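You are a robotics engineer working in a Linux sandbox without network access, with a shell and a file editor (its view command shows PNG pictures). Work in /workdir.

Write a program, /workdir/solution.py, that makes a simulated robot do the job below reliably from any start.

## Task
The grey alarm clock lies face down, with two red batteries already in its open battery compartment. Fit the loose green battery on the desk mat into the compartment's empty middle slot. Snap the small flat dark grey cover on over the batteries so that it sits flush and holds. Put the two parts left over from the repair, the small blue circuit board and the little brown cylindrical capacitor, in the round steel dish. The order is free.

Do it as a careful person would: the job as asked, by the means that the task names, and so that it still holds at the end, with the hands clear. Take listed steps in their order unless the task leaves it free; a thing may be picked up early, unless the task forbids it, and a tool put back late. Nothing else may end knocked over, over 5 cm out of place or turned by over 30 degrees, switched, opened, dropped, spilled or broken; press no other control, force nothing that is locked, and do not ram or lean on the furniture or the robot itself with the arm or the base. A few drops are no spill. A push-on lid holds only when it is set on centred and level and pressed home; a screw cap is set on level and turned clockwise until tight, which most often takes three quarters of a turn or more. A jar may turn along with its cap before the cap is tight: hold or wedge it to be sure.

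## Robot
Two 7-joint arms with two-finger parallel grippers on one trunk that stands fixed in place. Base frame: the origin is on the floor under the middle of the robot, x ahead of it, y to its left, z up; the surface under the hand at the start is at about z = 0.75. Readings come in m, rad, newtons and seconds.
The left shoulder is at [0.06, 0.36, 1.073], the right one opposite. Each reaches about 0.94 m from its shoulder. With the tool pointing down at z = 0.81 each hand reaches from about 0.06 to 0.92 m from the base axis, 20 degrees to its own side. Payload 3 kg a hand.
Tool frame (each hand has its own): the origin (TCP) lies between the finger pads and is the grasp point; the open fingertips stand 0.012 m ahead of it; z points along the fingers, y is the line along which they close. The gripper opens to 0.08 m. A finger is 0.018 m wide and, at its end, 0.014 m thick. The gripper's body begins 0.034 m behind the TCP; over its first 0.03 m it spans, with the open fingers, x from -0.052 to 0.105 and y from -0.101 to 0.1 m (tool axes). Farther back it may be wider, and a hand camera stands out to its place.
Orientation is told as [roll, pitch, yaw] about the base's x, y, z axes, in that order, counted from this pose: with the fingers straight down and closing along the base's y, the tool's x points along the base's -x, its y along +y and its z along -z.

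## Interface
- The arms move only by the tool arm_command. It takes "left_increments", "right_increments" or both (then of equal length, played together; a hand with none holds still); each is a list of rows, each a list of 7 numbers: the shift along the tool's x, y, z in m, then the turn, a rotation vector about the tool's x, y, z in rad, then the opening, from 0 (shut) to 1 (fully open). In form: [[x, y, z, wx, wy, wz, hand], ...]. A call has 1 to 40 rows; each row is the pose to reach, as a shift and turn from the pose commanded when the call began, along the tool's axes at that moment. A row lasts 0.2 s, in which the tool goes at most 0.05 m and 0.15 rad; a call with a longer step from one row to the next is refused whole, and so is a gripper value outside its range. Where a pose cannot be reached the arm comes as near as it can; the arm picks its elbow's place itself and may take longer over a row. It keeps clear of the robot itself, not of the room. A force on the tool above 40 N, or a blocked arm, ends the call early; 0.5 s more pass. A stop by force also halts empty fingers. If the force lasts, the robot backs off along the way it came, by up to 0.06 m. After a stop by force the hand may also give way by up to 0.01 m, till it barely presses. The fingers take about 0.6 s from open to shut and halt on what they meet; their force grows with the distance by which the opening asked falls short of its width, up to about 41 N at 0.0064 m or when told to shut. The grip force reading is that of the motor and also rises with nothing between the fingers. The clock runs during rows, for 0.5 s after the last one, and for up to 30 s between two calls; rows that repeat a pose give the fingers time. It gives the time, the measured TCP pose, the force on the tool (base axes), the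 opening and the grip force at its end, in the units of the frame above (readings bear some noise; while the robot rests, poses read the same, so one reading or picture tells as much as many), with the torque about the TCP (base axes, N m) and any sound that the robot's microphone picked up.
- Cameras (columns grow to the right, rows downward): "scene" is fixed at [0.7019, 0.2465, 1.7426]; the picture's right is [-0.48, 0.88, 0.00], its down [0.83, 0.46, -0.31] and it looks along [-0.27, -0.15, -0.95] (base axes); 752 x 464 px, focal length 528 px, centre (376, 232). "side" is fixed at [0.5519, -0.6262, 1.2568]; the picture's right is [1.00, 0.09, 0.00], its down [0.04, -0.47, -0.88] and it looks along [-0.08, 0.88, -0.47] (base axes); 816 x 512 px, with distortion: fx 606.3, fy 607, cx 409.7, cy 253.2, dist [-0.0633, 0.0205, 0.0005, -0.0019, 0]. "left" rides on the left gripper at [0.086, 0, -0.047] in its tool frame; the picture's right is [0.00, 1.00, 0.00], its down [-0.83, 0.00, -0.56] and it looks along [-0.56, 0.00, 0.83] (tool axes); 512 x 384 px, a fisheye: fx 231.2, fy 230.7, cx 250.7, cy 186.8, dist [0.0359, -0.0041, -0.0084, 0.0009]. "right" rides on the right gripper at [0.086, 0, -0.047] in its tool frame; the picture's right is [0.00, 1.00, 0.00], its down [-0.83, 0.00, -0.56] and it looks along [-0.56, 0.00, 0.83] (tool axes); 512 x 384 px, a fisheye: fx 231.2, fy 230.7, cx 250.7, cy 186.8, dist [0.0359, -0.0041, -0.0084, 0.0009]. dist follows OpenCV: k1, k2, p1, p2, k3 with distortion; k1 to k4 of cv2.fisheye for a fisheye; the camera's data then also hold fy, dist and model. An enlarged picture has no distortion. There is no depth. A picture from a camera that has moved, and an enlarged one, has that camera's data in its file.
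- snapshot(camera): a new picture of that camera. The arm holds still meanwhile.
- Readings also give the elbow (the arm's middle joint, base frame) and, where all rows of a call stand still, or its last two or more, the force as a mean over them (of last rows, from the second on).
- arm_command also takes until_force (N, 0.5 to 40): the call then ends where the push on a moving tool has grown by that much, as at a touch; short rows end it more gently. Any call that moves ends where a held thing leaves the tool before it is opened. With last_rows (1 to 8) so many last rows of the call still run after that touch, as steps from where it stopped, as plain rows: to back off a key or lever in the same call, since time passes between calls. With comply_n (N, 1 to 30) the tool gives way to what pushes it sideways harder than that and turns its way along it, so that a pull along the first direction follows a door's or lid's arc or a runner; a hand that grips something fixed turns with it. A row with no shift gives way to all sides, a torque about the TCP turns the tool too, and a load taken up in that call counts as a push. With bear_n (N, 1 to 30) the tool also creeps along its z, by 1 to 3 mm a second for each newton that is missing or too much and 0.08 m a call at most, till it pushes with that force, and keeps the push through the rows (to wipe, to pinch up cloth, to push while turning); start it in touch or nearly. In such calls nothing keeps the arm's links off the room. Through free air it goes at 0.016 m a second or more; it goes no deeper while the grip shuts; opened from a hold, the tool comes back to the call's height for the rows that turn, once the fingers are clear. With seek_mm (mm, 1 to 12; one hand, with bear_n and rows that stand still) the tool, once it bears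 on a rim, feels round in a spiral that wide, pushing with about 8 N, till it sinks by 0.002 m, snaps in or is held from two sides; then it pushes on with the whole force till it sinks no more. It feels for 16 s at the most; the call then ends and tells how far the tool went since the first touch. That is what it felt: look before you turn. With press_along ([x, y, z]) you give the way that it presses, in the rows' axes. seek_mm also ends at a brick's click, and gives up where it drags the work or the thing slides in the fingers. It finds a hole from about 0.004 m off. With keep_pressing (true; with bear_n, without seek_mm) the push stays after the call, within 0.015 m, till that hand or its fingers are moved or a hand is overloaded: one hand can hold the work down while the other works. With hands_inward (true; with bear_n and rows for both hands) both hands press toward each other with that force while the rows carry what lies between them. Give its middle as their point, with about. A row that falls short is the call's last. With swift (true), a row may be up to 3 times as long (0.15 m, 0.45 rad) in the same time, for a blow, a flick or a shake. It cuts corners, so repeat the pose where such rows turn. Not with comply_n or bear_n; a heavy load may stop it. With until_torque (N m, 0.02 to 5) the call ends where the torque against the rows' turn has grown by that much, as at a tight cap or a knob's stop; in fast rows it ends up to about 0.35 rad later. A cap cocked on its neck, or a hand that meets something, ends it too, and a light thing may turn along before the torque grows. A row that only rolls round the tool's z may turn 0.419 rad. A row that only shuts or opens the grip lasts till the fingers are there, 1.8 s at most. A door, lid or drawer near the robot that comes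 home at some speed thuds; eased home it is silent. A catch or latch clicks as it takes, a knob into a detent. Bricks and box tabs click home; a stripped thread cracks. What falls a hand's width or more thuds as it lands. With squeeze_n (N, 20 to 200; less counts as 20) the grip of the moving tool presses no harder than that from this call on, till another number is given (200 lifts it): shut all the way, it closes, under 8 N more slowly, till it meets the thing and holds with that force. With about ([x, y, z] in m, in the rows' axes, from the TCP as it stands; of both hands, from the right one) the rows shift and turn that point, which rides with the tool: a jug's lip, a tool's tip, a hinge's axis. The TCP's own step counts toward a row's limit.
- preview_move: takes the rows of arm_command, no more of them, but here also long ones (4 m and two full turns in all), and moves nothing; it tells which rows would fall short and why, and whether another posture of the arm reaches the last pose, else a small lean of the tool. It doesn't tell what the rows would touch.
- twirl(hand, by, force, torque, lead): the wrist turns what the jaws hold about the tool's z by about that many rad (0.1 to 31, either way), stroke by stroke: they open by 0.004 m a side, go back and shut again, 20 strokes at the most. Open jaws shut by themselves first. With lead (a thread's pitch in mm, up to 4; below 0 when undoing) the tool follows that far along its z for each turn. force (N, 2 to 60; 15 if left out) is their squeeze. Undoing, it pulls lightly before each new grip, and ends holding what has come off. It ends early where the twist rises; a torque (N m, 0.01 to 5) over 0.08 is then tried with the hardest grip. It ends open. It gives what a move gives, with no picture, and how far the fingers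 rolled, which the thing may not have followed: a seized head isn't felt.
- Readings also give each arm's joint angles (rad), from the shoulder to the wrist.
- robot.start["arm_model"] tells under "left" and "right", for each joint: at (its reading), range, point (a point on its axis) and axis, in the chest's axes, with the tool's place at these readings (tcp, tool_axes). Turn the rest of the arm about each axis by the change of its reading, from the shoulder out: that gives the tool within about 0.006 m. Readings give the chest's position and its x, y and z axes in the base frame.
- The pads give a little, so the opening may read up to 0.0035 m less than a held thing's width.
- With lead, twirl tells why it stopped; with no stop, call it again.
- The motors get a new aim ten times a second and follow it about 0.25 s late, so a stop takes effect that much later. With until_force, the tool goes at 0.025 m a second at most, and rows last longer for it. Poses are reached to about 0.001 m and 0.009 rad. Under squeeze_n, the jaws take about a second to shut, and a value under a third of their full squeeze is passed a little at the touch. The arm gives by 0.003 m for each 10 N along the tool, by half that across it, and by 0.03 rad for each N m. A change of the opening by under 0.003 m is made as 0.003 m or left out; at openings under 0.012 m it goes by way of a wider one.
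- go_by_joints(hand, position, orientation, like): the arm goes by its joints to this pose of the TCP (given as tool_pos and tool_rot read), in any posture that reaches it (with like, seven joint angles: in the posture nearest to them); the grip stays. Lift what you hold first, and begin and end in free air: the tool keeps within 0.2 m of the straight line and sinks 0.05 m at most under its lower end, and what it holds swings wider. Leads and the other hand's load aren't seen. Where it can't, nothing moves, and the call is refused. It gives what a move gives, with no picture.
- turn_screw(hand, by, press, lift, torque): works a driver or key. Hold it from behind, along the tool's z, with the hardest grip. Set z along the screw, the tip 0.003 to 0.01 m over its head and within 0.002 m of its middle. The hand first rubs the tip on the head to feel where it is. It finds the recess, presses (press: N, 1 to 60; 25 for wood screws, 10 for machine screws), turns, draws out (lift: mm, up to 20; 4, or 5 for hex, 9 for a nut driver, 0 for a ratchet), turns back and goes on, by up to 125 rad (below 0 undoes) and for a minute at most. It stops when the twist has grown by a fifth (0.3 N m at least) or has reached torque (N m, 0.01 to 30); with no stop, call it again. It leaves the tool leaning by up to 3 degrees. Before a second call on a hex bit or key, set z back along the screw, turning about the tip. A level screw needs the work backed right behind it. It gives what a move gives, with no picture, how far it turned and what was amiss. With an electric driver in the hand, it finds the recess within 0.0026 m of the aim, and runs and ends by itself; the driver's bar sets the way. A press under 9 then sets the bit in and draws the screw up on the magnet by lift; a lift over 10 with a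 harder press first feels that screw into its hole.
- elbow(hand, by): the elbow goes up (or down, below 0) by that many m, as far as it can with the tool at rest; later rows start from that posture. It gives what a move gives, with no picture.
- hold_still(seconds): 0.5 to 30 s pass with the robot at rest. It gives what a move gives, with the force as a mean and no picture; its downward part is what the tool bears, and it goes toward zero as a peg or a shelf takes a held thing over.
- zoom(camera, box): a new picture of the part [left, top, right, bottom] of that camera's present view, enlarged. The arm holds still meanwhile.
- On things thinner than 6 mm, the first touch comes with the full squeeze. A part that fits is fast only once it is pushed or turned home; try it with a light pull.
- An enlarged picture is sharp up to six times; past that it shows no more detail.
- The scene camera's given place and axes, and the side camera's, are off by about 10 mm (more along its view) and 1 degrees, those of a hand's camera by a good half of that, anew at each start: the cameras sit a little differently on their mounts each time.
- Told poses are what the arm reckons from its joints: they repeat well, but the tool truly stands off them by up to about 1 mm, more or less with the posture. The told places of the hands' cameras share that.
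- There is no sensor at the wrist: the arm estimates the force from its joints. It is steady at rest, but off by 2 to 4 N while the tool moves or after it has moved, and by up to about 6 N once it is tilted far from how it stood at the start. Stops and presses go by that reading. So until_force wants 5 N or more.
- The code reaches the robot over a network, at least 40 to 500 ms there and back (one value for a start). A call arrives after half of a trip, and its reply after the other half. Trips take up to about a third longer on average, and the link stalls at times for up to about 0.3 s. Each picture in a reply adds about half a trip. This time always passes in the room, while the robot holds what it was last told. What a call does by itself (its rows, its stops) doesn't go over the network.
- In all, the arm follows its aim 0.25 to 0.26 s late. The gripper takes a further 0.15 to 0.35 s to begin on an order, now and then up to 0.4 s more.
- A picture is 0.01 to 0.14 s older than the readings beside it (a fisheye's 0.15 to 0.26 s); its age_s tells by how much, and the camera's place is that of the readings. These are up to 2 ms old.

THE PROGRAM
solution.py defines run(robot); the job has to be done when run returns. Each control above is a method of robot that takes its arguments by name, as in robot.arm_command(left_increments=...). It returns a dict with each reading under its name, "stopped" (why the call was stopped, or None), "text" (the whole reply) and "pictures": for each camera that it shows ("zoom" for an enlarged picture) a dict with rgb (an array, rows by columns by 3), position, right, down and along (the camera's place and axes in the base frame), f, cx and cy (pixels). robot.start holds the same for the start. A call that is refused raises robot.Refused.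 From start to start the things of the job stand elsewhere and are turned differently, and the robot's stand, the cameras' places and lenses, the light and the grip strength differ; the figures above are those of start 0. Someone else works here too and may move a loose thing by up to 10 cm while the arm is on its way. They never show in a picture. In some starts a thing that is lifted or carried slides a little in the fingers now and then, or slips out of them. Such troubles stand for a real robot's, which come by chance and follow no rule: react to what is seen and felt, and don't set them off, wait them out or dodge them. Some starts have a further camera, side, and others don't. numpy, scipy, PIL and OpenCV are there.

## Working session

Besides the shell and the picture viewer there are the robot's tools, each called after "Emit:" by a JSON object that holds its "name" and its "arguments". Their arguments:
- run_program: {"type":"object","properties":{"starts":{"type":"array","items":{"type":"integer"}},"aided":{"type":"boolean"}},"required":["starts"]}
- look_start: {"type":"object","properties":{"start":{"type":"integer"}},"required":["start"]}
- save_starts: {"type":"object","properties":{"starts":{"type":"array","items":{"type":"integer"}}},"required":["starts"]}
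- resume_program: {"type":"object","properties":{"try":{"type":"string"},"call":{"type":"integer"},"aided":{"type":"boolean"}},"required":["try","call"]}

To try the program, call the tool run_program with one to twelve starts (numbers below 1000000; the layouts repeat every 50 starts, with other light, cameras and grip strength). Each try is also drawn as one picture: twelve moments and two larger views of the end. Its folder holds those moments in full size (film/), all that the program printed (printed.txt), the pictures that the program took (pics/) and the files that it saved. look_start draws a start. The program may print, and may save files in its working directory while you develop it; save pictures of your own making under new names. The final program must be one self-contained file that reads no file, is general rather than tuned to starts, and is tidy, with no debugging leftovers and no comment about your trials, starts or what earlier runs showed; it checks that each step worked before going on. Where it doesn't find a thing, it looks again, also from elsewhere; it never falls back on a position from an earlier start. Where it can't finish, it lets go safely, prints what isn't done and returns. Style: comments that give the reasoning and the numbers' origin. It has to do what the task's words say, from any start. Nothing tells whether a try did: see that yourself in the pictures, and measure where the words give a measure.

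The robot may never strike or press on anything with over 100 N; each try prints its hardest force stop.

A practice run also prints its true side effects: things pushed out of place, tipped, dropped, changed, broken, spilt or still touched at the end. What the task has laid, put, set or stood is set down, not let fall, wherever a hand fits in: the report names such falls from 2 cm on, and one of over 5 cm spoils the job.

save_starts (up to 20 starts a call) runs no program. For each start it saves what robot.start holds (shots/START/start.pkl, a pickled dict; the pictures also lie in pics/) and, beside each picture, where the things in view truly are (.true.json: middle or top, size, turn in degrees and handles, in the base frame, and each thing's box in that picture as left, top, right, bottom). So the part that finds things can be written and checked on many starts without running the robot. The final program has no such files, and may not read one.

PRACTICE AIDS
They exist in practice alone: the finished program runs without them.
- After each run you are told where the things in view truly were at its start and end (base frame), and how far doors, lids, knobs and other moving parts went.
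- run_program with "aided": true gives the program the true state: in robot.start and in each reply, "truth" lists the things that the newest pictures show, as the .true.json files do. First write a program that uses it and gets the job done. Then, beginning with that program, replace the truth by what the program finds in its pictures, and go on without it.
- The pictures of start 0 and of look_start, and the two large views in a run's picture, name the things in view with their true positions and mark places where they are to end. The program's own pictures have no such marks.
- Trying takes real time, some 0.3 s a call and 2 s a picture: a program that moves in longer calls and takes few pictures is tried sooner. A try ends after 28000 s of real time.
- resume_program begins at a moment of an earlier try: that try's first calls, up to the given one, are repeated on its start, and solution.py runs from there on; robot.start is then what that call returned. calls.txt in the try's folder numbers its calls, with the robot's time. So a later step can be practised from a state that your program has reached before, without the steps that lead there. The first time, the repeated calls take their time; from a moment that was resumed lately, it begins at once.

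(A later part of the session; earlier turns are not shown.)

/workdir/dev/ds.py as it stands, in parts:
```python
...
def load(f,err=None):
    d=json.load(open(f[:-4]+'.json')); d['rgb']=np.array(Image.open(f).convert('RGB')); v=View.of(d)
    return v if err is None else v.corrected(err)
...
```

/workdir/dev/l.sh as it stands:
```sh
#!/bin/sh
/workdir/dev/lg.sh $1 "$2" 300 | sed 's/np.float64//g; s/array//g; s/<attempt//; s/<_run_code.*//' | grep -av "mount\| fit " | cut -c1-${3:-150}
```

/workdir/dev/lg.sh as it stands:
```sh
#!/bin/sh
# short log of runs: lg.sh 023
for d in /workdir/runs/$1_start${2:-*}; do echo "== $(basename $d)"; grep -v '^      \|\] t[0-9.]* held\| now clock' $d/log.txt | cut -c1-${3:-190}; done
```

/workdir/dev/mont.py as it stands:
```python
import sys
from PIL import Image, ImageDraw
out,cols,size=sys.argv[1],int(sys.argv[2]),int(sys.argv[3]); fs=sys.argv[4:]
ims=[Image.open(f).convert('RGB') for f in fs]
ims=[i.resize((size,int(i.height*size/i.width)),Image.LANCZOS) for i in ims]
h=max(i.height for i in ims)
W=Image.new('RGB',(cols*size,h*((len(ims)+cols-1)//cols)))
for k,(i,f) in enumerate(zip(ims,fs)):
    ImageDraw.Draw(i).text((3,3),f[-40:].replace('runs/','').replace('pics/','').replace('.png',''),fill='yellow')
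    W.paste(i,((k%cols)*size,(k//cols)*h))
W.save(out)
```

```bash
cd /workdir; for s in 20 21; do echo == $s; dev/l.sh 034 $s 170 | tail -90; done
```

```text
== 20
== 034_start20
[28]    grasp circuit board [ 0.5689 -0.224   0.755 ] turn 0 open 0.038 True room 0.0316 floor 0.753
[33]    glance circuit board (([5.1, 0.5, 0. ]), (-0.1), 0.93)
[35]    touch 0.7533
    [39] t61.1 JUMP pcb [0.671, -0.184, 0.771] 121.0 0 [0.767, 0.775] from [0.57, -0.224, 0.808] settle<carry<put_in_dish
    [39] ODD settle<carry<put_in_dish ['stopped in row 10 (right hand): the held thing left the tool; the commanded pose is now the measured one']
[39] SETBACK Set stopped in row 10 (right hand): the held thing left the tool; the commanded pose is now th
[79]    grasp battery [ 0.5    -0.2401  0.7582] turn 0 open 0.0165 False room 0.0026 floor 0.753
[83]    glance battery (([-2.7, -0.4,  7.7]), (-0.4), 0.93)
[85]    touch 0.7532
[111]    drag [ 0.5823 -0.2226  0.7635] [ 0.014 -0.004  0.   ] 0.7632
    [113] t179.2 JUMP bat [0.595, -0.227, 0.758] 4.0 0 [0.753, 0.763] from [0.581, -0.223, 0.758] bear<drag<make_room<pick<take_battery<lay_battery
[113]    dragged [-2.2 -1.1  6.5]
[115] SETBACK Set the fingers find no room round the battery
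[115] RESULT the fingers find no room round the battery
[124]    grasp battery [ 0.6054 -0.2255  0.7582] turn 0 open 0.0165 True room 0.0259 floor 0.753
[128] SETBACK Set a place is out of the arm's reach
[128] RESULT a place is out of the arm's reach
[139]    grasp battery [ 0.6056 -0.2258  0.7582] turn 0 open 0.0165 True room 0.0199 floor 0.753
[144] SETBACK Set a place is out of the arm's reach
[144] RESULT a place is out of the arm's reach
[155]    grasp battery [ 0.6055 -0.2257  0.7582] turn 0 open 0.0165 True room 0.0199 floor 0.753
[160] SETBACK Set a place is out of the arm's reach
[160] RESULT a place is out of the arm's reach
[171]    grasp battery [ 0.6057 -0.2258  0.7582] turn 0 open 0.0165 True room 0.0195 floor 0.753
[176] SETBACK Set a place is out of the arm's reach
[176] RESULT a place is out of the arm's reach
[187]    grasp battery [ 0.6059 -0.2256  0.7582] turn 0 open 0.0165 True room 0.0215 floor 0.753
[192] SETBACK Set a place is out of the arm's reach
[192] RESULT a place is out of the arm's reach
[203]    grasp battery [ 0.6059 -0.2254  0.7582] turn 0 open 0.0165 True room 0.0184 floor 0.753
[208] SETBACK Set a place is out of the arm's reach
[208] RESULT a place is out of the arm's reach
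[219]    grasp battery [ 0.6056 -0.2255  0.7582] turn 0 open 0.0165 True room 0.0197 floor 0.753
[224] SETBACK Set a place is out of the arm's reach
[224] RESULT a place is out of the arm's reach
[235]    grasp battery [ 0.6056 -0.2257  0.7582] turn 0 open 0.0165 True room 0.0192 floor 0.753
[240] SETBACK Set a place is out of the arm's reach
[240] RESULT a place is out of the arm's reach
calls 240 pics 66 t 388.0 cpu 10
== 21
[124]    battery [11.5  0.1] 4.9
    [136] t173.2 now bat [0.653, 0.284, 0.791] -94.0 20 [0.779, 0.803] from [0.653, 0.287, 0.792] touch<feel<<genexpr><raised_end<take_battery_out<take_battery
[137]    ends 0.7923 0.8036
[144]    grasp battery [0.6542 0.2991 0.7972] turn 0 open 0.0165 True room 0.1 floor 0.792
[148]    touch 0.7921
    [156] t202.9 SLID bat [-17.3   0.3  11.3   0.2  12.   -0.1   9.2] [0.49, -0.172, 0.764] [0.754, 0.774] touch<set_down<put_battery_aside<take_battery_out<take_battery<
    [157] t205.1 SLID bat [-18.4  -0.3   7.3   0.2   0.   -0.2   9.5] [0.49, -0.173, 0.758] [0.753, 0.763] touch<set_down<put_battery_aside<take_battery_out<take_battery<
[168]    grasp battery [ 0.4899 -0.1726  0.7582] turn 90 open 0.0505 False room 0.0166 floor 0.753
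[172]    glance battery (([-0.2,  0.4,  0. ]), (-0.1), 0.98)
[174]    touch 0.7532
    [178] t233.6 SLID bat [ -1.4   0.1   8.4 -89.8   1.   -0.2  43.7] [0.485, -0.157, 0.808] [0.802, 0.813] settle<carry<hooked<set_down<put_battery_aside
[190]    grasp battery [ 0.4959 -0.1523  0.7582] turn 0 open 0.0165 True room 0.0296 floor 0.753
[194]    glance battery (([-0.5,  0.7,  6. ]), (-0.6), 0.94)
[196]    touch 0.7529
[199] DROP battery [0.669 0.264 0.792]
    [202] t272.9 JUMP bat [0.653, 0.275, 0.792] -90.0 124 [0.785, 0.799] from [0.67, 0.275, 0.809] set_opening<hooked<approach_slot<lay_battery<fit_battery
[204] SETBACK Set dropped on purpose
[205] RESULT dropped on purpose
[207]    battery [-0.9  2.4] 4.1
[218]    ends 0.7972 0.797
    [229] t307.6 now bat [0.655, 0.275, 0.788] -88.0 119 [0.777, 0.798] from [0.653, 0.275, 0.792] pinch<fit_battery<go
[233]    battery [-0.7  1.6] 7.1
[238]    press 0.7941 0.7941 [ 1.5  0.7 -0.3]
[253]    battery [-0.5  1.9] 6.9
[259]    press 0.7939 0.7936 [-3.1  2.  18.3]
    [265] t360.8 now bat [0.655, 0.272, 0.788] -87.0 115 [0.777, 0.798] from [0.655, 0.275, 0.788] pinch<fit_battery<go
[274]    battery [-0.7  2.1] 7.1
[279]    press 0.794 0.794 [ 0.9  1.2 -0.8]
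    [286] t391.7 now bat [0.655, 0.269, 0.788] -87.0 114 [0.777, 0.798] from [0.655, 0.272, 0.788] pinch<fit_battery<go
[294]    battery [-0.9  2.1] 6.9
[299]    press 0.7941 0.7941 [ 0.3  1.4 -0.7]
    [307] t422.8 now bat [0.656, 0.266, 0.787] -87.0 113 [0.777, 0.798] from [0.655, 0.269, 0.788] pinch<fit_battery<go
    [310] t426.9 now bat [0.657, 0.263, 0.787] -87.0 113 [0.777, 0.798] from [0.656, 0.266, 0.787] pinch<fit_battery<go
[314]    battery [-1.   1.9] 7.6
[320]    press 0.7939 0.7939 [-2.9  0.9 17.4]
    [321] t445.0 now bat [0.655, 0.261, 0.788] -87.0 114 [0.777, 0.798] from [0.657, 0.263, 0.787] rise<press_battery<fit_battery<go
[331]    ends 0.792 0.7967
[339]    grasp battery [0.6556 0.2776 0.7972] turn 0 open 0.0165 True room 0.1 floor 0.792
[343]    touch 0.7922
    [345] t474.5 now bat [0.659, 0.261, 0.788] -85.0 119 [0.779, 0.798] from [0.655, 0.261, 0.788] pick<take_battery_out<fit_battery<go
[346] SETBACK Set the fingers missed the battery
[347] RESULT the fingers missed the battery
[349]    battery [-0.7  2.5] 6.0
[358]    ends 0.7921 0.7967
[371]    ends 0.7921 0.7968
[379]    grasp battery [0.6588 0.2777 0.7972] turn 0 open 0.0165 True room 0.1 floor 0.792
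[383]    touch 0.7922
    [390] t537.2 SLID bat [-17.    0.1  12.2   0.1 150.    0.    9. ] [0.49, -0.171, 0.758] [0.751, 0.765] touch<set_down<put_battery_aside<take_battery_out<take_battery<
[402]    grasp battery [ 0.4903 -0.1704  0.7582] turn 90 open 0.0505 False room 0.0176 floor 0.753
[406]    glance battery (([ 0.9, -0.4,  0. ]), (0.0), 0.98)
[408]    touch 0.7534
[424]    grasp battery [ 0.4959 -0.1534  0.7582] turn 0 open 0.0165 True room 0.0254 floor 0.753
[428]    glance battery (([-1.7, -0.3,  6.1]), (-0.0), 0.94)
[430]    touch 0.7534
[433] DROP battery [0.656 0.242 0.792]
    [436] t605.5 JUMP bat [0.66, 0.255, 0.791] -100.0 162 [0.779, 0.803] from [0.657, 0.253, 0.808] set_opening<hooked<approach_slot<lay_battery<fit_battery
[438] SETBACK Set dropped on purpose
[439] RESULT dropped on purpose
[441]    battery [-5.6  0.6] -7.4
[451]    ends 0.8024 0.7926
    [459] t635.4 now bat [0.656, 0.257, 0.792] -117.0 158 [0.779, 0.806] from [0.66, 0.255, 0.791] pinch<fit_battery<go
    [463] t640.9 now bat [0.657, 0.254, 0.79] -109.0 159 [0.778, 0.803] from [0.656, 0.257, 0.792] pinch<fit_battery<go
[466]    battery [-4.4  4. ] -17.9
[466] SETBACK Set the battery does not lie in the slot
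[467] RESULT the battery does not lie in the slot
[469]    battery [-4.4  3.9] -18.6
[482]    ends 0.8012 0.7923
[490]    grasp battery [0.6524 0.2398 0.7972] turn 0 open 0.0165 True room 0.1 floor 0.792
[494]    touch 0.7921
    [498] t682.6 SLID bat [ 15.3  -0.2  14.8   0.5 161.    0.1   9. ] [0.48, -0.139, 0.812] [0.8, 0.825] settle<carry<hooked<set_down<put_battery_aside
    [501] t690.3 SLID bat [ 15.5  -0.   13.    0.1 166.    0.1   9. ] [0.48, -0.141, 0.765] [0.755, 0.775] touch<set_down<put_battery_aside<take_battery_out<take_battery<
    [503] t693.2 SLID bat [ 16.5   0.1  10.7   0.1 174.    0.1   9. ] [0.48, -0.14, 0.761] [0.754, 0.769] touch<set_down<put_battery_aside<take_battery_out<take_battery<l
    [504] t694.8 SLID bat [ 16.3  -0.2   8.5   0.1 180.   -0.1   9. ] [0.48, -0.14, 0.759] [0.754, 0.764] touch<set_down<put_battery_aside<take_battery_out<take_battery<l
[515]    grasp battery [ 0.4826 -0.1492  0.7582] turn 0 open 0.0165 True room 0.016 floor 0.753
[519]    glance battery (([-0.1,  0.7,  6.3]), (0.2), 0.94)
[521]    touch 0.7536
[527]    glance battery compartment (([1.3, 0.4, 0. ]), (-0.4), 0.81)
[532]    lay short -0.0
    [534] t733.0 now bat [0.663, 0.258, 0.79] -90.0 165 [0.779, 0.8] from [0.663, 0.261, 0.797] set_opening<release<lay_battery<fit_battery<go
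[538]    battery [-1.5 -1.6] 0.9
    [546] t749.6 now bat [0.664, 0.262, 0.79] -90.0 165 [0.779, 0.8] from [0.663, 0.258, 0.79] pinch<fit_battery<go
[552]    battery [-0.  -1.6] 1.0
    [556] t765.8 now bat [0.663, 0.26, 0.788] -90.0 170 [0.779, 0.797] from [0.664, 0.262, 0.79] touch<feel<press_battery<fit_battery<go
[557]    press 0.7971 0.7971 [0.4 1.1 1.2]
    [569] t782.3 now bat [0.663, 0.258, 0.786] -91.0 177 [0.779, 0.792] from [0.663, 0.26, 0.788] pinch<fit_battery<go
[572]    battery [-0.1 -1.4] 1.2
[577]    press 0.789 0.7889 [-3.2  0.1  9.3]
[581]    battery [-0.2 -1.5] -0.5
[581] RESULT None
calls 581 pics 93 t 802.3 cpu 14
```

```bash
cd /workdir; grep -ah "JUMP" runs/0{1[0-9],2[0-9],3[0-9]}_start*/log.txt | grep -a "dish" | cut -c1-150 | sort -u | head -40; echo; ls shots | tr '\n' ' '; python3 - <<'EOF'
import json,glob,numpy as np
rows={}
for d in sorted(glob.glob('shots/*')):
    n=int(d.split('/')[-1])
    T={}
    for f in glob.glob(d+'/pics/*.true.json'):
        j=json.load(open(f))
        j=j if isinstance(j,list) else j.get('things',j.get('truth',[]))
        for t in j:
            T.setdefault(t['name'],[]).append(t)
    rows[n%50]=T
L=np.array([0.06,0.36]);R=np.array([0.06,-0.36])
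out=[]
for n,T in sorted(rows.items()):
    def c(name,cond=lambda p:True):
        for t in T.get(name,[]):
            p=np.array(t.get('centre',t.get('top')))
            if cond(p): return p
    b=c('small battery',lambda p:p[2]<0.77); pcb=c('salvaged circuit board'); cap=c('capacitor'); dish=c('steel parts dish'); cov=c('battery cover')
    f=lambda p,S: np.nan if p is None else np.linalg.norm(p[:2]-S)
    out.append((n,f(b,L),f(pcb,L),f(pcb,R),f(cap,R),f(dish,R),f(cov,L)))
out=np.array(out); np.set_printoptions(precision=3,suppress=True,linewidth=150)
print(len(out)); print(np.nanmax(out,0)); 
for k in range(1,7): print(k,[(int(a),round(b,3)) for a,b in sorted(out[:,[0,k]].tolist(),key=lambda r:-np.nan_to_num(r[1]))[:7]])
EOF
```

```text
    [104] t128.4 JUMP pcb [0.591, -0.1, 0.771] -180.0 0 [0.767, 0.775] from [0.561, -0.106, 0.807] set_opening<hooked<put_in_dish<attempt<go
    [122] t192.8 JUMP pcb [0.544, -0.104, 0.757] 132.0 0 [0.753, 0.761] from [0.534, -0.113, 0.757] pick<put_in_dish
    [140] t186.4 JUMP dish [0.638, -0.116, 0.774] -93.0 0 [0.753, 0.795] from [0.615, -0.126, 0.774] bear<drag<slide_dish<put_in_dish<attempt
    [153] t236.9 JUMP pcb [0.733, -0.036, 0.771] 96.0 0 [0.767, 0.775] from [0.72, -0.036, 0.778] rise<look<close_look<locate<put_in_dish
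    [173] t227.8 JUMP dish [0.655, -0.112, 0.774] -92.0 0 [0.753, 0.795] from [0.638, -0.116, 0.774] bear<drag<slide_dish<put_in_dish<attempt
    [205] t268.8 JUMP dish [0.677, -0.101, 0.774] -95.0 0 [0.753, 0.795] from [0.655, -0.112, 0.774] bear<drag<slide_dish<put_in_dish<attempt
    [20] t32.1 JUMP dish [0.62, -0.158, 0.774] -90.0 0 [0.753, 0.795] from [0.63, -0.1, 0.774] look<calibration_views<prepare<attempt<go
    [30] t35.7 JUMP pcb [0.521, -0.143, 0.757] -143.0 0 [0.753, 0.761] from [0.54, -0.205, 0.757] settle<pick<put_in_dish<attempt
    [31] t36.5 JUMP pcb [0.515, -0.126, 0.757] -144.0 0 [0.753, 0.761] from [0.521, -0.143, 0.757] settle<pick<put_in_dish<attempt
    [31] t47.0 JUMP pcb [0.564, -0.195, 0.757] -178.0 0 [0.753, 0.761] from [0.57, -0.224, 0.757] settle<pick<put_in_dish<attempt
    [32] t47.9 JUMP pcb [0.551, -0.13, 0.757] 179.0 0 [0.753, 0.761] from [0.564, -0.195, 0.757] settle<pick<put_in_dish<attempt
    [34] t45.4 JUMP pcb [0.556, -0.155, 0.757] -5.0 0 [0.753, 0.761] from [0.483, -0.12, 0.757] touch<pick<put_in_dish<attempt
    [34] t48.7 JUMP cap [0.479, 0.046, 0.759] -117.0 0 [0.753, 0.765] from [0.453, 0.037, 0.759] pick<put_in_dish
    [36] t49.0 JUMP cap [0.539, -0.061, 0.759] -105.0 0 [0.753, 0.765] from [0.528, -0.052, 0.803] settle<put_in_dish
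    [36] t55.2 JUMP cap [0.621, -0.082, 0.759] 41.0 143 [0.751, 0.768] from [0.627, -0.085, 0.804] settle<put_in_dish
    [39] t61.1 JUMP pcb [0.671, -0.184, 0.771] 121.0 0 [0.767, 0.775] from [0.57, -0.224, 0.808] settle<carry<put_in_dish<attempt
    [40] t50.2 JUMP cap [0.568, -0.102, 0.759] -15.0 45 [0.751, 0.768] from [0.606, -0.094, 0.809] set_opening<hooked<put_in_dish<attempt<go
    [40] t51.6 JUMP cap [0.531, -0.03, 0.775] 0.0 90 [0.753, 0.796] from [0.54, -0.03, 0.809] set_opening<hooked<put_in_dish<attempt
    [41] t52.7 JUMP pcb [0.604, -0.112, 0.757] 104.0 0 [0.753, 0.761] from [0.484, -0.155, 0.807] settle<carry<put_in_dish<attempt
    [43] t55.3 JUMP pcb [0.518, -0.164, 0.757] 123.0 0 [0.753, 0.761] from [0.518, -0.164, 0.808] set_opening<hooked<put_in_dish<attempt
    [46] t64.6 JUMP pcb [0.487, -0.142, 0.757] 130.0 0 [0.753, 0.761] from [0.376, -0.131, 0.807] settle<carry<put_in_dish<attempt
    [51] t73.0 JUMP cap [0.581, -0.056, 0.759] -125.0 0 [0.753, 0.765] from [0.539, -0.061, 0.759] pick<put_in_dish
    [54] t67.5 JUMP pcb [0.531, -0.097, 0.756] -16.0 176 [0.751, 0.761] from [0.548, -0.107, 0.807] set_opening<hooked<put_in_dish<attempt<go
    [58] t84.8 JUMP pcb [0.534, -0.112, 0.757] -9.0 0 [0.753, 0.761] from [0.483, -0.12, 0.757] settle<pick<put_in_dish
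    [59] t85.6 JUMP pcb [0.575, -0.105, 0.757] -11.0 0 [0.753, 0.761] from [0.534, -0.112, 0.757] settle<pick<put_in_dish
    [6] t7.2 JUMP dish [0.577, -0.072, 0.774] -90.0 0 [0.753, 0.795] from [0.63, -0.1, 0.774] look<calibration_views<prepare<attempt
    [6] t7.5 JUMP dish [0.624, -0.123, 0.774] -90.0 0 [0.753, 0.795] from [0.68, -0.1, 0.774] look<calibration_views<prepare<attempt
    [6] t8.4 JUMP dish [0.612, -0.158, 0.774] -90.0 0 [0.753, 0.795] from [0.63, -0.1, 0.774] look<calibration_views<prepare<attempt
    [74] t107.2 JUMP dish [0.643, -0.06, 0.774] -71.0 0 [0.753, 0.795] from [0.619, -0.054, 0.774] bear<drag<slide_dish<put_in_dish<attempt
    [76] t99.7 JUMP pcb [0.517, -0.161, 0.756] 101.0 176 [0.751, 0.761] from [0.53, -0.159, 0.807] set_opening<hooked<put_in_dish<attempt
    [78] t97.7 JUMP cap [0.617, -0.096, 0.801] -41.0 45 [0.792, 0.809] from [0.597, -0.09, 0.801] bear<drag<slide_dish<put_in_dish<attempt
    [78] t97.7 JUMP dish [0.693, -0.125, 0.774] 52.0 0 [0.753, 0.795] from [0.672, -0.119, 0.774] bear<drag<slide_dish<put_in_dish<attempt
    [79] t97.4 JUMP pcb [0.527, -0.106, 0.757] -169.0 0 [0.753, 0.761] from [0.552, -0.107, 0.807] set_opening<hooked<put_in_dish<attempt<go
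    [8] t8.4 JUMP dish [0.607, -0.131, 0.774] -90.0 0 [0.753, 0.795] from [0.624, -0.123, 0.774] rise<look<calibration_views<prepare<attempt
    [95] t118.8 JUMP cap [0.637, -0.101, 0.801] -41.0 45 [0.792, 0.809] from [0.617, -0.096, 0.801] bear<drag<slide_dish<put_in_dish<attempt
    [95] t118.8 JUMP dish [0.713, -0.131, 0.774] 52.0 0 [0.753, 0.795] from [0.693, -0.125, 0.774] bear<drag<slide_dish<put_in_dish<attempt

0 1 10 11 12 13 14 15 16 17 18 19 2 20 21 22 23 24 25 26 27 28 29 3 30 31 32 33 34 35 36 37 38 39 4 40 41 42 43 44 45 46 47 48 49 5 6 7 8 9 50
[49.     0.749  0.805  0.616  0.689  0.739    nan]
1 [(20, 0.749), (4, 0.746), (6, 0.722), (37, 0.713), (36, 0.707), (33, 0.701), (34, 0.694)]
2 [(35, 0.805), (6, 0.789), (31, 0.784), (20, 0.775), (42, 0.772), (39, 0.769), (36, 0.767)]
3 [(23, 0.616), (18, 0.594), (6, 0.579), (39, 0.569), (2, 0.558), (13, 0.54), (38, 0.538)]
4 [(18, 0.689), (40, 0.683), (23, 0.653), (28, 0.641), (3, 0.632), (8, 0.627), (2, 0.622)]
5 [(21, 0.739), (23, 0.738), (40, 0.727), (2, 0.719), (3, 0.719), (18, 0.719), (0, 0.717)]
6 [(0, nan), (1, nan), (2, nan), (3, nan), (4, nan), (5, nan), (6, nan)]grep: runs/01[0-9]_start*/log.txt: No such file or directory
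<stdin>:23: RuntimeWarning: All-NaN slice encountered
```

```bash
cd /workdir; grep -a "mv " runs/034_start20/log.txt | sed -n '/\[8[0-9]\]/,/\[129\]/p' | cut -c1-190 | sed 's/<attempt.*go//' | tail -42
```

```text
      [80] mv pick<take_battery<lay_battery<fit_battery<attempt left [0.4991, -0.24, 0.865] [ 0.1  0.4 12.5] w 0.0163 gf 0.1 F [-0.5, -0.3, 2.2] 
      [81] mv settle<pick<take_battery<lay_battery<fit_battery left [0.5001, -0.2405, 0.8167] [-0.2 -0.2 12.5] w 0.0163 gf 0.1 F [-0.2, -1.3, 0.4] 
      [82] mv settle<pick<take_battery<lay_battery<fit_battery left [0.5006, -0.2406, 0.8152] [ 0.1  0.5 12.5] w 0.0163 gf 0.0 F [0.1, 0.1, 0.4] 
      [84] mv touch<pick<take_battery<lay_battery<fit_battery<attempt left [0.5003, -0.2403, 0.7763] [ 0.   0.5 12.5] w 0.0163 gf 0.0 F [-0.4, -1.5, 1.7] 
      [85] mv touch<pick<take_battery<lay_battery<fit_battery<attempt left [0.5002, -0.2403, 0.7652] [ 0.   0.5 12.5] w 0.0163 gf 0.0 F [-0.7, -0.1, 2.1] stop
      [86] mv pick<take_battery<lay_battery<fit_battery<attempt left [0.5001, -0.2405, 0.7655] [-0.2 -0.2 12.5] w 0.0163 gf 0.1 F [-0.9, -0.2, 1.6] 
      [87] mv pick<take_battery<lay_battery<fit_battery left [0.5001, -0.2404, 0.7653] [-0.2 -0.2 12.5] w 0.0092 gf 37.3 F [-0.7, -0.2, 1.6] 
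      [88] mv rise<pick<take_battery<lay_battery<fit_battery left [0.4997, -0.24, 0.8161] [-0.1 -0.2 12.5] w 0.0092 gf 37.2 F [0.5, -0.7, 0.5] 
      [89] mv settle<carry<hooked<set_down<put_battery_aside left [0.5688, -0.2232, 0.8161] [-0.1 -0.2  3.6] w 0.0092 gf 37.5 F [-0.8, -1.0, 0.7] 
      [90] mv settle<carry<hooked<set_down<put_battery_aside left [0.569, -0.2247, 0.8166] [0.3 0.  3.6] w 0.0092 gf 37.3 F [-0.5, -0.5, 1.0] 
      [91] mv touch<set_down<put_battery_aside<take_battery<lay_battery<fit_battery left [0.5694, -0.2239, 0.7771] [0.4 0.1 3.7] w 0.0092 gf 37.6 F [0.3, 0.0, 1.3] 
      [92] mv touch<set_down<put_battery_aside<take_battery<lay_battery<fit_battery left [0.5693, -0.2237, 0.7652] [0.3 0.  3.7] w 0.0092 gf 37.6 F [0.0, -0.6, 1.7] stop
      [93] mv set_opening<release<set_down<put_battery_aside<take_battery<lay_battery left [0.5694, -0.2237, 0.7652] [0.3 0.  3.7] w 0.0152 gf 0.1 F [0.1, -0.4, 1.8] 
      [94] mv rise<release<set_down<put_battery_aside<take_battery left [0.5696, -0.2238, 0.7906] [0.3 0.  3.7] w 0.0152 gf 0.0 F [0.1, -0.8, 0.9] 
      [95] mv rise<look<close_look<locate<take_battery left [0.5696, -0.2243, 0.8651] [0.3 0.  3.7] w 0.0152 gf 0.1 F [0.7, -0.9, 1.1] 
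      [96] mv look<close_look<locate<take_battery<lay_battery left [0.6076, -0.1664, 0.9079] [-0.1 16.1 55.7] w 0.0152 gf 0.0 F [0.6, -1.8, 1.7] 
      [98] mv look<close_look<locate<take_battery<lay_battery left [0.5809, -0.1913, 0.9072] [-0.1 16.3 -6. ] w 0.0152 gf 0.0 F [1.5, -1.8, 1.3] 
      [99] mv look<close_look<locate<take_battery<lay_battery left [0.5803, -0.1907, 0.9078] [ 0.  16.3 -6.9] w 0.0152 gf 0.0 F [0.9, -1.8, 1.7] 
      [101] mv look<obstacles<pick<take_battery<lay_battery left [0.5772, -0.1902, 0.9076] [ -0.1  16.3 -10.8] w 0.0152 gf 0.1 F [0.4, -0.4, 1.2] 
      [102] mv look<obstacles<pick<take_battery<lay_battery left [0.5773, -0.1903, 0.9073] [ -0.1  16.3 -10.8] w 0.0152 gf 0.0 F [0.5, -0.4, 1.1] 
      [104] mv obstacles<pick<take_battery<lay_battery<fit_battery left [0.5758, -0.1902, 0.9072] [ -0.1  16.2 -12.8] w 0.0152 gf 0.0 F [0.9, -0.3, 1.8] 
      [105] mv obstacles<pick<take_battery<lay_battery<fit_battery left [0.5758, -0.1902, 0.9074] [ -0.1  16.3 -12.8] w 0.0152 gf 0.1 F [0.8, -0.3, 1.7] 
      [107] mv feel<drag<make_room<pick<take_battery left [0.5826, -0.2221, 0.8312] [  0.3  -0.1 -85.9] w 0.0 gf 5.1 F [-0.1, -1.2, 2.1] 
      [108] mv settle<feel<drag<make_room<pick left [0.5816, -0.2233, 0.8162] [  0.    0.3 -85.9] w 0.0 gf 5.2 F [0.9, -0.3, 1.5] 
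      [109] mv settle<feel<drag<make_room<pick left [0.5826, -0.2221, 0.8157] [  0.    0.3 -85.9] w 0.0 gf 4.4 F [0.4, -0.5, 1.7] 
      [110] mv touch<feel<drag<make_room<pick<take_battery left [0.583, -0.2225, 0.7763] [  0.    0.3 -85.9] w 0.0 gf 4.7 F [0.4, 0.0, 1.6] 
      [111] mv touch<feel<drag<make_room<pick<take_battery left [0.5834, -0.223, 0.7752] [ -0.1  -0.1 -85.9] w 0.0 gf 4.4 F [0.6, 0.4, 0.6] stop
      [112] mv bear<drag<make_room<pick<take_battery<lay_battery left [0.5824, -0.2223, 0.7753] [  0.   -0.2 -85.9] w 0.0 gf 4.6 F [2.4, -1.4, 6.0] 
      [113] mv bear<drag<make_room<pick<take_battery<lay_battery left [0.5963, -0.2259, 0.7751] [  0.   -0.2 -85.9] w 0.0 gf 5.0 F [-2.2, -1.1, 6.5] 
      [114] mv rise<drag<make_room<pick<take_battery left [0.5966, -0.2256, 0.7781] [ -0.1  -0.1 -85.9] w 0.0 gf 5.2 F [-0.4, -0.8, 0.6] 
      [115] mv rise<drag<make_room<pick<take_battery left [0.5962, -0.2256, 0.8653] [ -0.1  -0.1 -85.8] w 0.0 gf 5.3 F [-0.5, -2.4, 0.3] 
      [116] mv look<close_look<locate<battery_in_slot<fit_battery left [0.5973, 0.107, 0.8537] [  0.2  15.7 -95.5] w 0.0 gf 4.3 F [1.8, -2.0, 0.9] 
      [118] mv rise<look<close_look<locate<take_battery left [0.5971, 0.107, 0.8645] [  0.1  15.8 -95.5] w 0.0 gf 4.8 F [1.4, -0.7, 0.0] 
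      [119] mv look<close_look<locate<take_battery<lay_battery left [0.5278, -0.2317, 0.9074] [  -0.6   16.1 -176.3] w 0.0 gf 4.7 F [0.6, -0.5, 0.1] 
      [121] mv look<obstacles<pick<take_battery<lay_battery left [0.5266, -0.2305, 0.9083] [   0.2   16.  -176. ] w 0.0 gf 5.4 F [0.6, -0.2, 0.5] 
      [123] mv obstacles<pick<take_battery<lay_battery<fit_battery left [0.5294, -0.2804, 0.9082] [   0.1   16.  -175.5] w 0.0 gf 4.7 F [0.4, 0.0, 0.4] 
      [125] mv pick<take_battery<lay_battery<fit_battery<attempt left [0.5497, -0.2642, 0.8963] [   0.    11.4 -125.4] w 0.0159 gf 0.1 F [0.2, -0.9, 0.9] 
      [126] mv pick<take_battery<lay_battery<fit_battery<attempt left [0.5498, -0.2642, 0.896] [   0.6   11.3 -121.7] w 0.0159 gf 0.1 F [0.2, -1.5, 1.4] 
      [127] mv settle<pick<take_battery<lay_battery<fit_battery left [0.5503, -0.2616, 0.894] [   0.6   10.9 -118.2] w 0.0159 gf 0.2 F [-0.6, -0.1, 0.6] 
      [128] mv settle<pick<take_battery<lay_battery<fit_battery left [0.5506, -0.2594, 0.8902] [   0.5   10.4 -114.8] w 0.0159 gf 0.0 F [0.9, -0.2, 0.4] 
      [129] mv look<close_look<locate<battery_in_slot<fit_battery left [0.5955, 0.1281, 0.8629] [ 0.  14.5 38.7] w 0.0159 gf 0.0 F [-0.7, -0.7, 1.0] 
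```

```bash
cd /workdir; grep -a "mv \|pic " runs/034_start20/log.txt | sed -n '/\[6[6-9]\]/,/\[80\]/p' | cut -c1-190 | sed 's/<attempt.*go//' | tail -22; python3 - <<'EOF'
import json,glob,numpy as np
rows={}
for d in sorted(glob.glob('shots/*')):
    n=int(d.split('/')[-1]); T={}
    for f in glob.glob(d+'/pics/*.true.json'):
        j=json.load(open(f))
        j=j if isinstance(j,list) else j.get('things',j.get('truth',[]))
        for t in j: T.setdefault(t['name'],[]).append(t)
    rows[n%50]=T
print(rows[20]['computer mouse'][0] if 'computer mouse' in rows[20] else None)
for n,T in sorted(rows.items()):
    def c(name,cond=lambda p:True):
        for t in T.get(name,[]):
            p=np.array(t.get('centre',t.get('top')))
            if cond(p): return p[:2]
        return np.full(2,np.nan)
    b=c('small battery',lambda p:p[2]<0.77); pcb=c('salvaged circuit board'); cap=c('capacitor'); dish=c('steel parts dish'); s=c('centre clock battery slot')
    m=np.nanmean([b,pcb,cap],0); L=np.array([0.06,0.36])
    print(n,'slot',s,'rel bat',np.round(b-s,3),'pcb',np.round(pcb-s,3),'cap',np.round(cap-s,3),'| L:',*[round(float(np.linalg.norm(p-L)),3) for p in (b,pcb,cap,m)],'mean-dish',round(float(np.linalg.norm(m-dish)),3))
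EOF
```

```text
      [66] mv look<calibration_views<prepare left [0.5549, -0.1765, 0.8741] [ -0.1 -12.  -17.8] w 0.0799 gf 0.1 F [1.1, -0.7, 1.1] 
      [67] pic 24 picture<look<calibration_views<prepare [ 0.466 -0.148  0.903]
      [68] mv look<calibration_views<prepare left [0.5968, -0.1528, 0.8342] [ 0.  15.6 36. ] w 0.0799 gf 0.0 F [-0.6, -1.1, 1.4] 
      [69] pic 25 picture<look<calibration_views<prepare [ 0.541 -0.194  0.903]
      [70] mv rise<look<close_look<locate<battery_in_slot left [0.5971, -0.1515, 0.8517] [ 0.  15.6 36. ] w 0.0799 gf 0.1 F [-0.1, -3.0, -0.3] 
      [71] mv look<close_look<locate<battery_in_slot<fit_battery left [0.6083, 0.2422, 0.8533] [ 0.3 16.  86. ] w 0.0799 gf 0.0 F [0.3, -0.1, 0.3] 
      [72] pic 26 picture<look<close_look<locate<battery_in_slot<fit_battery<attempt [0.604 0.172 0.922]
      [73] mv rise<look<close_look<locate<take_battery left [0.6084, 0.242, 0.865] [ 0.3 15.9 85.9] w 0.0799 gf 0.1 F [-0.3, -0.9, 0.3] 
      [74] mv look<close_look<locate<take_battery<lay_battery left [0.5614, -0.1922, 0.9089] [ 0.  15.9 42. ] w 0.0799 gf 0.0 F [0.7, -1.4, 1.2] 
      [75] pic 27 picture<look<close_look<locate<take_battery<lay_battery<fit_battery [ 0.51  -0.239  0.978]
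      [76] mv look<obstacles<pick<take_battery<lay_battery left [0.5628, -0.1918, 0.9085] [-0.1 15.9 42.1] w 0.0799 gf 0.1 F [-0.4, -0.7, 1.5] 
      [77] pic 28 picture<look<obstacles<pick<take_battery<lay_battery<fit_battery [ 0.511 -0.238  0.978]
      [78] mv obstacles<pick<take_battery<lay_battery<fit_battery left [0.5278, -0.1551, 0.9091] [-0.1 15.9 42.1] w 0.0799 gf 0.1 F [-1.3, -0.6, 1.3] 
      [79] pic 29 picture<obstacles<pick<take_battery<lay_battery<fit_battery<attempt [ 0.477 -0.201  0.978]
      [80] mv pick<take_battery<lay_battery<fit_battery<attempt left [0.4991, -0.24, 0.865] [ 0.1  0.4 12.5] w 0.0163 gf 0.1 F [-0.5, -0.3, 2.2] 
None
0 slot [0.603 0.275] rel bat [-0.123 -0.253] pcb [-0.069 -0.388] cap [-0.15  -0.238] | L: 0.539 0.67 0.509 0.572 mean-dish 0.214
1 slot [0.553 0.175] rel bat [-0.137 -0.228] pcb [-0.166 -0.374] cap [-0.128 -0.314] | L: 0.545 0.648 0.618 0.602 mean-dish 0.214
2 slot [0.653 0.225] rel bat [-0.047 -0.241] pcb [-0.062 -0.415] cap [-0.032 -0.316] | L: 0.663 0.765 0.72 0.713 mean-dish 0.124
3 slot [0.653 0.225] rel bat [-0.108 -0.267] pcb [-0.125 -0.34 ] cap [-0.033 -0.292] | L: 0.63 0.667 0.704 0.666 mean-dish 0.168
4 slot [0.603 0.175] rel bat [-0.086 -0.405] pcb [-0.149 -0.367] cap [-0.08  -0.261] | L: 0.746 0.678 0.643 0.687 mean-dish 0.167
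5 slot [0.603 0.175] rel bat [-0.164 -0.33 ] pcb [-0.169 -0.422] cap [-0.039 -0.237] | L: 0.639 0.713 0.657 0.664 mean-dish 0.209
6 slot [0.653 0.175] rel bat [-0.179 -0.407] pcb [-0.037 -0.375] cap [-0.1   -0.262] | L: 0.722 0.789 0.665 0.722 mean-dish 0.184
7 slot [0.553 0.275] rel bat [-0.131 -0.354] pcb [-0.041 -0.387] cap [-0.129 -0.215] | L: 0.569 0.654 0.472 0.563 mean-dish 0.181
8 slot [0.653 0.275] rel bat [-0.046 -0.241] pcb [-0.166 -0.428] cap [-0.099 -0.249] | L: 0.637 0.667 0.596 0.626 mean-dish 0.191
9 slot [0.553 0.225] rel bat [-0.117 -0.253] pcb [-0.177 -0.356] cap [-0.024 -0.276] | L: 0.54 0.584 0.624 0.579 mean-dish 0.185
10 slot [0.603 0.225] rel bat [-0.137 -0.23 ] pcb [-0.06 -0.43] cap [-0.056 -0.229] | L: 0.546 0.743 0.608 0.63 mean-dish 0.179
11 slot [0.603 0.225] rel bat [-0.017 -0.249] pcb [-0.137 -0.409] cap [-0.124 -0.301] | L: 0.651 0.679 0.605 0.64 mean-dish 0.17
12 slot [0.553 0.275] rel bat [-0.184 -0.384] pcb [-0.124 -0.352] cap [-0.065 -0.286] | L: 0.562 0.572 0.566 0.563 mean-dish 0.191
13 slot [0.603 0.275] rel bat [-0.148 -0.386] pcb [-0.091 -0.34 ] cap [-0.167 -0.274] | L: 0.615 0.62 0.52 0.584 mean-dish 0.171
14 slot [0.603 0.225] rel bat [-0.065 -0.331] pcb [-0.052 -0.428] cap [-0.166 -0.306] | L: 0.668 0.747 0.58 0.664 mean-dish 0.174
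15 slot [0.553 0.225] rel bat [-0.146 -0.424] pcb [-0.132 -0.341] cap [-0.111 -0.261] | L: 0.658 0.597 0.55 0.6 mean-dish 0.207
16 slot [0.603 0.225] rel bat [-0.12  -0.234] pcb [-0.129 -0.399] cap [-0.071 -0.286] | L: 0.561 0.676 0.632 0.621 mean-dish 0.18
17 slot [0.553 0.225] rel bat [-0.113 -0.366] pcb [-0.045 -0.394] cap [-0.04  -0.245] | L: 0.629 0.693 0.591 0.635 mean-dish 0.143
18 slot [0.653 0.225] rel bat [-0.076 -0.237] pcb [-0.045 -0.355] cap [-0.006 -0.225] | L: 0.637 0.735 0.689 0.685 mean-dish 0.13
19 slot [0.603 0.225] rel bat [-0.072 -0.331] pcb [-0.051 -0.413] cap [-0.059 -0.235] | L: 0.663 0.736 0.609 0.667 mean-dish 0.138
20 slot [0.603 0.175] rel bat [-0.092 -0.413] pcb [-0.033 -0.399] cap [-0.05 -0.24] | L: 0.749 0.775 0.651 0.722 mean-dish 0.162
21 slot [0.653 0.275] rel bat [-0.136 -0.301] pcb [-0.168 -0.43 ] cap [-0.131 -0.256] | L: 0.598 0.668 0.574 0.61 mean-dish 0.227
22 slot [0.603 0.275] rel bat [-0.169 -0.253] pcb [-0.115 -0.431] cap [-0.063 -0.292] | L: 0.504 0.67 0.61 0.592 mean-dish 0.193
23 slot [0.653 0.275] rel bat [-0.17  -0.269] pcb [-0.05  -0.345] cap [-0.052 -0.269] | L: 0.552 0.693 0.647 0.629 mean-dish 0.17
24 slot [0.603 0.225] rel bat [-0.186 -0.292] pcb [-0.124 -0.383] cap [-0.034 -0.295] | L: 0.557 0.666 0.666 0.627 mean-dish 0.217
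25 slot [0.603 0.225] rel bat [-0.124 -0.396] pcb [-0.053 -0.368] cap [-0.087 -0.307] | L: 0.676 0.702 0.635 0.67 mean-dish 0.168
26 slot [0.603 0.225] rel bat [-0.155 -0.434] pcb [-0.155 -0.384] cap [-0.072 -0.226] | L: 0.689 0.648 0.593 0.637 mean-dish 0.135
27 slot [0.553 0.225] rel bat [-0.131 -0.341] pcb [-0.174 -0.343] cap [-0.142 -0.278] | L: 0.598 0.575 0.542 0.571 mean-dish 0.226
28 slot [0.603 0.275] rel bat [-0.081 -0.431] pcb [-0.177 -0.383] cap [-0.038 -0.24 ] | L: 0.693 0.594 0.601 0.623 mean-dish 0.165
29 slot [0.603 0.225] rel bat [-0.125 -0.316] pcb [-0.112 -0.388] cap [-0.102 -0.253] | L: 0.615 0.678 0.587 0.625 mean-dish 0.154
30 slot [0.603 0.225] rel bat [-0.092 -0.278] pcb [-0.114 -0.377] cap [-0.042 -0.246] | L: 0.612 0.668 0.629 0.634 mean-dish 0.162
31 slot [0.603 0.175] rel bat [-0.18  -0.379] pcb [-0.039 -0.416] cap [-0.12  -0.307] | L: 0.671 0.784 0.649 0.7 mean-dish 0.221
32 slot [0.603 0.225] rel bat [-0.16  -0.386] pcb [-0.067 -0.427] cap [-0.031 -0.301] | L: 0.647 0.736 0.672 0.682 mean-dish 0.181
33 slot [0.603 0.275] rel bat [-0.067 -0.429] pcb [-0.123 -0.419] cap [-0.084 -0.282] | L: 0.701 0.656 0.588 0.646 mean-dish 0.17
34 slot [0.603 0.175] rel bat [-0.022 -0.274] pcb [-0.063 -0.38 ] cap [-0.078 -0.232] | L: 0.694 0.741 0.625 0.685 mean-dish 0.135
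35 slot [0.653 0.175] rel bat [-0.157 -0.346] pcb [-0.072 -0.429] cap [-0.093 -0.246] | L: 0.687 0.805 0.66 0.715 mean-dish 0.17
36 slot [0.603 0.175] rel bat [-0.123 -0.384] pcb [-0.053 -0.405] cap [-0.041 -0.322] | L: 0.707 0.767 0.713 0.728 mean-dish 0.166
37 slot [0.603 0.225] rel bat [-0.091 -0.417] pcb [-0.162 -0.382] cap [-0.077 -0.275] | L: 0.713 0.642 0.621 0.656 mean-dish 0.175
38 slot [0.653 0.275] rel bat [-0.173 -0.314] pcb [-0.102 -0.416] cap [-0.086 -0.284] | L: 0.579 0.701 0.627 0.634 mean-dish 0.149
39 slot [0.653 0.225] rel bat [-0.146 -0.377] pcb [-0.051 -0.411] cap [-0.131 -0.246] | L: 0.68 0.769 0.599 0.681 mean-dish 0.195
40 slot [0.653 0.275] rel bat [-0.065 -0.295] pcb [-0.109 -0.424] cap [-0.037 -0.239] | L: 0.651 0.702 0.644 0.661 mean-dish 0.163
41 slot [0.553 0.275] rel bat [-0.185 -0.406] pcb [-0.125 -0.4  ] cap [-0.118 -0.301] | L: 0.58 0.609 0.538 0.573 mean-dish 0.195
42 slot [0.603 0.175] rel bat [-0.151 -0.23 ] pcb [-0.049 -0.408] cap [-0.025 -0.341] | L: 0.571 0.772 0.738 0.693 mean-dish 0.189
43 slot [0.603 0.225] rel bat [-0.155 -0.296] pcb [-0.164 -0.363] cap [-0.078 -0.278] | L: 0.58 0.626 0.622 0.607 mean-dish 0.201
44 slot [0.603 0.225] rel bat [-0.148 -0.317] pcb [-0.056 -0.381] cap [-0.063 -0.324] | L: 0.6 0.71 0.664 0.658 mean-dish 0.165
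45 slot [0.603 0.225] rel bat [-0.105 -0.284] pcb [-0.183 -0.387] cap [-0.181 -0.298] | L: 0.606 0.634 0.564 0.599 mean-dish 0.23
46 slot [0.553 0.225] rel bat [-0.159 -0.378] pcb [-0.168 -0.424] cap [-0.089 -0.255] | L: 0.612 0.647 0.562 0.603 mean-dish 0.217
47 slot [0.653 0.225] rel bat [-0.076 -0.295] pcb [-0.168 -0.369] cap [-0.179 -0.291] | L: 0.672 0.659 0.594 0.64 mean-dish 0.221
48 slot [0.553 0.175] rel bat [-0.163 -0.33 ] pcb [-0.134 -0.432] cap [-0.149 -0.234] | L: 0.612 0.714 0.542 0.621 mean-dish 0.22
49 slot [0.603 0.275] rel bat [-0.085 -0.334] pcb [-0.12  -0.395] cap [-0.12  -0.328] | L: 0.621 0.64 0.591 0.617 mean-dish 0.196
```

```bash
cd /workdir; python3 dev/mont.py tmp/m.png 3 500 $(dev/pic.sh 034_start20 75) $(dev/pic.sh 034_start20 77) $(dev/pic.sh 034_start20 79); ls runs/034_start20/pics | head -5; cat dev/pic.sh; cat dev/x_stereo.py | head -40
```

```text
000_left.json
000_left.png
000_right.json
000_right.png
000_scene.json
#!/bin/sh
# pic.sh run_start call -> file of the zoom taken at that log call number
n=$(grep -a "\[$2\] pic " /workdir/runs/$1/log.txt | sed 's/.* pic \([0-9]*\) .*/\1/'); ls /workdir/runs/$1/pics/*_zoom.png | sed -n "${n}p"

def run(robot):
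    import pickle
    desk = Desk()
    left, right = Worker(robot, "left", desk), Worker(robot, "right", desk)
    right.park(); left.prepare(); slot = left.locate(COMPARTMENT)
    s = at_height(slot.pos, MAT_Z); out = []
    dish = [np.array(t['centre']) for t in robot.start['truth'] if t['name'] == 'steel parts dish'][0]
    spots = [s + [0, 0.195, 0], s + [0.005, 0.125, 0], s + [0.02, -0.11, 0], s + [-0.08, -0.11, 0], s + [-0.03, -0.21, 0], at_height(dish, MAT_Z) + [-0.08, 0, 0], desk.open_mat]
    for k, p in enumerate(spots):
        yaw = left.easy_yaw(p) + rad([40, -30, 0][k % 3])
        a = left.look(p, 0.225, 0.10, yaw)
        left.move(left.pos + 0.03 * heading(left.yaw + np.pi / 2), left.yaw, left.pose[4], hold=1)
        b = left.picture(p, 0.10)
        out.append((p, a.__dict__, b.__dict__))
    pickle.dump(out, open('stereo.pkl', 'wb'))
```

View /workdir/tmp/m.png

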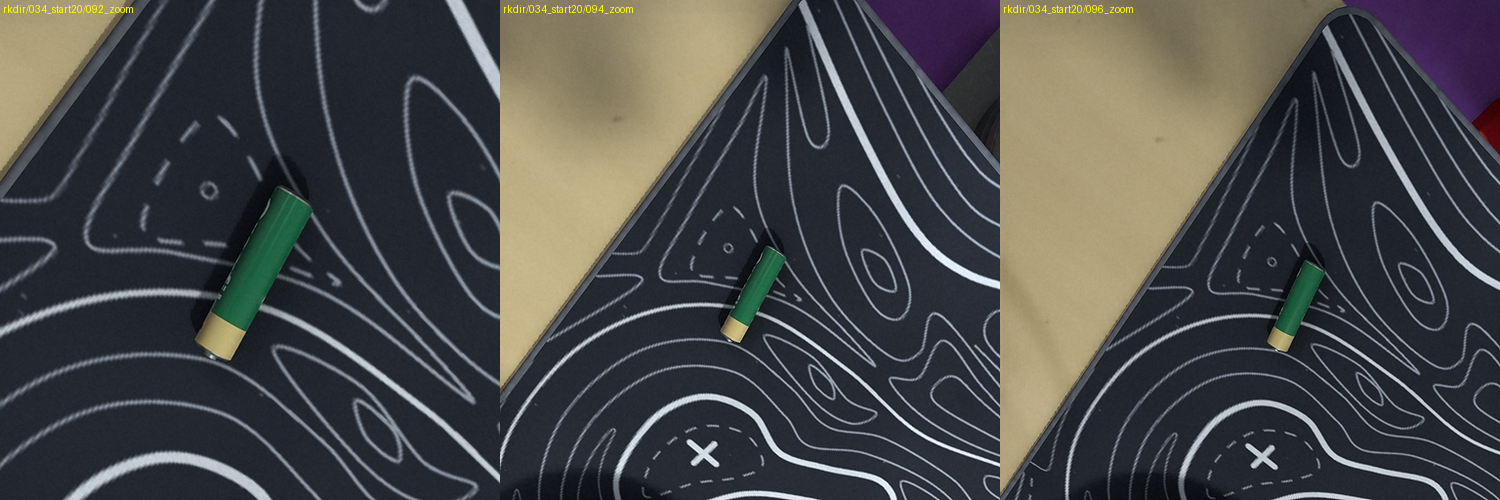

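```bash
cd /workdir; cat dev/ds.py | head -60; grep -a mount runs/034_start20/log.txt; cat runs/034_start20/pics/094_zoom.json
```

```text
import sys,glob,pickle,time,os
exec(open('src/core.py').read())
exec(open('src/see.py').read())
from PIL import Image
np.set_printoptions(suppress=True,precision=4,linewidth=200)
def sets():
    for f in sorted(glob.glob('runs/*/data.pkl')):
        D,T=pickle.load(open(f,'rb')); name=f.split('/')[1]
        V=[(tag,side,View(**v),t) for tag,side,v,t in D]
        cf=f'tmp/cal_{name}.pkl'
        if os.path.exists(cf): E=pickle.load(open(cf,'rb'))
        else:
            E={}
            spot=at_height(np.mean([T[n]['centre'] for n in('small battery','capacitor','salvaged circuit board')],0),MAT_Z)
            for s in('left','right'):
                t=time.time(); E[s]=mount_error([v for tag,side,v,_ in V if tag=='cal' and side==s],spot); print(name,s,E[s]*1000,time.time()-t)
            pickle.dump(E,open(cf,'wb'))
        yield name,[(tag,side,v if tag=='survey' else v.corrected(E[side][:6]),t) for tag,side,v,t in V],T
def sheet(ims,cols,out='tmp/a.png',size=None):
    if size: ims=[cv2.resize(i,(size,int(size*i.shape[0]/i.shape[1])),interpolation=cv2.INTER_AREA) for i in ims]
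    ims=[np.dstack([i]*3) if i.ndim==2 else i for i in ims]
    h=max(i.shape[0] for i in ims);w=max(i.shape[1] for i in ims)
    W=np.zeros((h*((len(ims)+cols-1)//cols),w*cols,3),np.uint8)
    for k,i in enumerate(ims): W[k//cols*h:k//cols*h+i.shape[0],k%cols*w:k%cols*w+i.shape[1]]=i
    Image.fromarray(W).save(out)
import json
def load(f,err=None):
    d=json.load(open(f[:-4]+'.json')); d['rgb']=np.array(Image.open(f).convert('RGB')); v=View.of(d)
    return v if err is None else v.corrected(err)
import re
def runpics(d, recal=True):
    """[(call, where, side, view)] of a logged run, white balanced and with the mount corrected"""
    L=open(d+'/log.txt').read(); fs=sorted(glob.glob(d+'/pics/*_zoom.png')); out=[]; side=None; gains={}
    for l in L.split('\n'):
        m=re.match(r'\s*\[(\d+)\] mv \S* (left|right) ',l)
        if m: side=m[2]
        m=re.match(r'\s*\[(\d+)\] pic (\d+) (\S+)',l)
        if m:
            v=load(fs[int(m[2])-1]); g=gains.setdefault(side,white_balance(v.rgb)) if side not in gains else gains[side]
            v.rgb=np.clip(np.rint(v.rgb*g),0,255).astype(np.uint8); out.append([int(m[1]),m[3],side,v])
    cf='tmp/cal2_'+d.split('/')[-1]+'.pkl'
    if os.path.exists(cf): E=pickle.load(open(cf,'rb'))
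    else:
        E={}
        for s in gains:
            V=[v for _,w,sd,v in out if sd==s and 'calibration' in w][-6:]
            E[s]=mount_error(V,V[3].on_plane(V[3].centre,MAT_Z))
        pickle.dump(E,open(cf,'wb'))
    return [(n,w,s,v.corrected(E[s])) for n,w,s,v in out]
AT=pickle.load(open('tmp/alltruth.pkl','rb'))
NAMES={'bat':'small battery','cap':'capacitor','pcb':'salvaged circuit board','cov':'battery cover','dish':'steel parts dish'}
def track(d,n):
    """call -> (centre, yaw deg, held) of thing n in an aided logged run"""
    s=int(d.split('start')[1])%50; T=AT[s]
    t=T.get(NAMES[n]) or dict(centre=np.array(T['centre clock battery slot']['top'])+[-0.003,0.195,-0.023],yaw=-90); ev=[(0,np.array(t['centre']),t['yaw'],False)]
    for l in open(d+'/log.txt'):
        m=re.match(r'\s*\[(\d+)\] t[\d.]+ (JUMP|now) '+n+r' (\[.*?\]) (\S+) ',l)
        if m: ev.append((int(m[1]),np.array(eval(m[3])),float(m[4]),False))
        m=re.match(r'\s*\[(\d+)\] t[\d.]+ (held|SLID) '+n+r' \[(.*?)\] (\[.*?\])',l)
        if m: ev.append((int(m[1]),np.array(eval(m[4])),None,True))
[19]    mount right [-0.002502860154113011, -0.0006183747259173326, 0.0003021097461991301, -0.0019746605422212007, 0.0028146814779134396, -0.006524886866734909]
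[69]    mount left [0.0024934883113847356, -0.0003276175171590989, 0.0026718734451089752, 0.0027765230793289418, -0.0012384433727203378, -0.0016611346205047384]
{"position": [0.5114, -0.2384, 0.9777], "right": [-0.6707, 0.7418, -0.0011], "down": [0.7042, 0.6371, 0.3136], "along": [0.2333, 0.2095, -0.9495], "f": 465.4, "cx": 260.0, "cy": 455.9, "age_s": 0.177}
```

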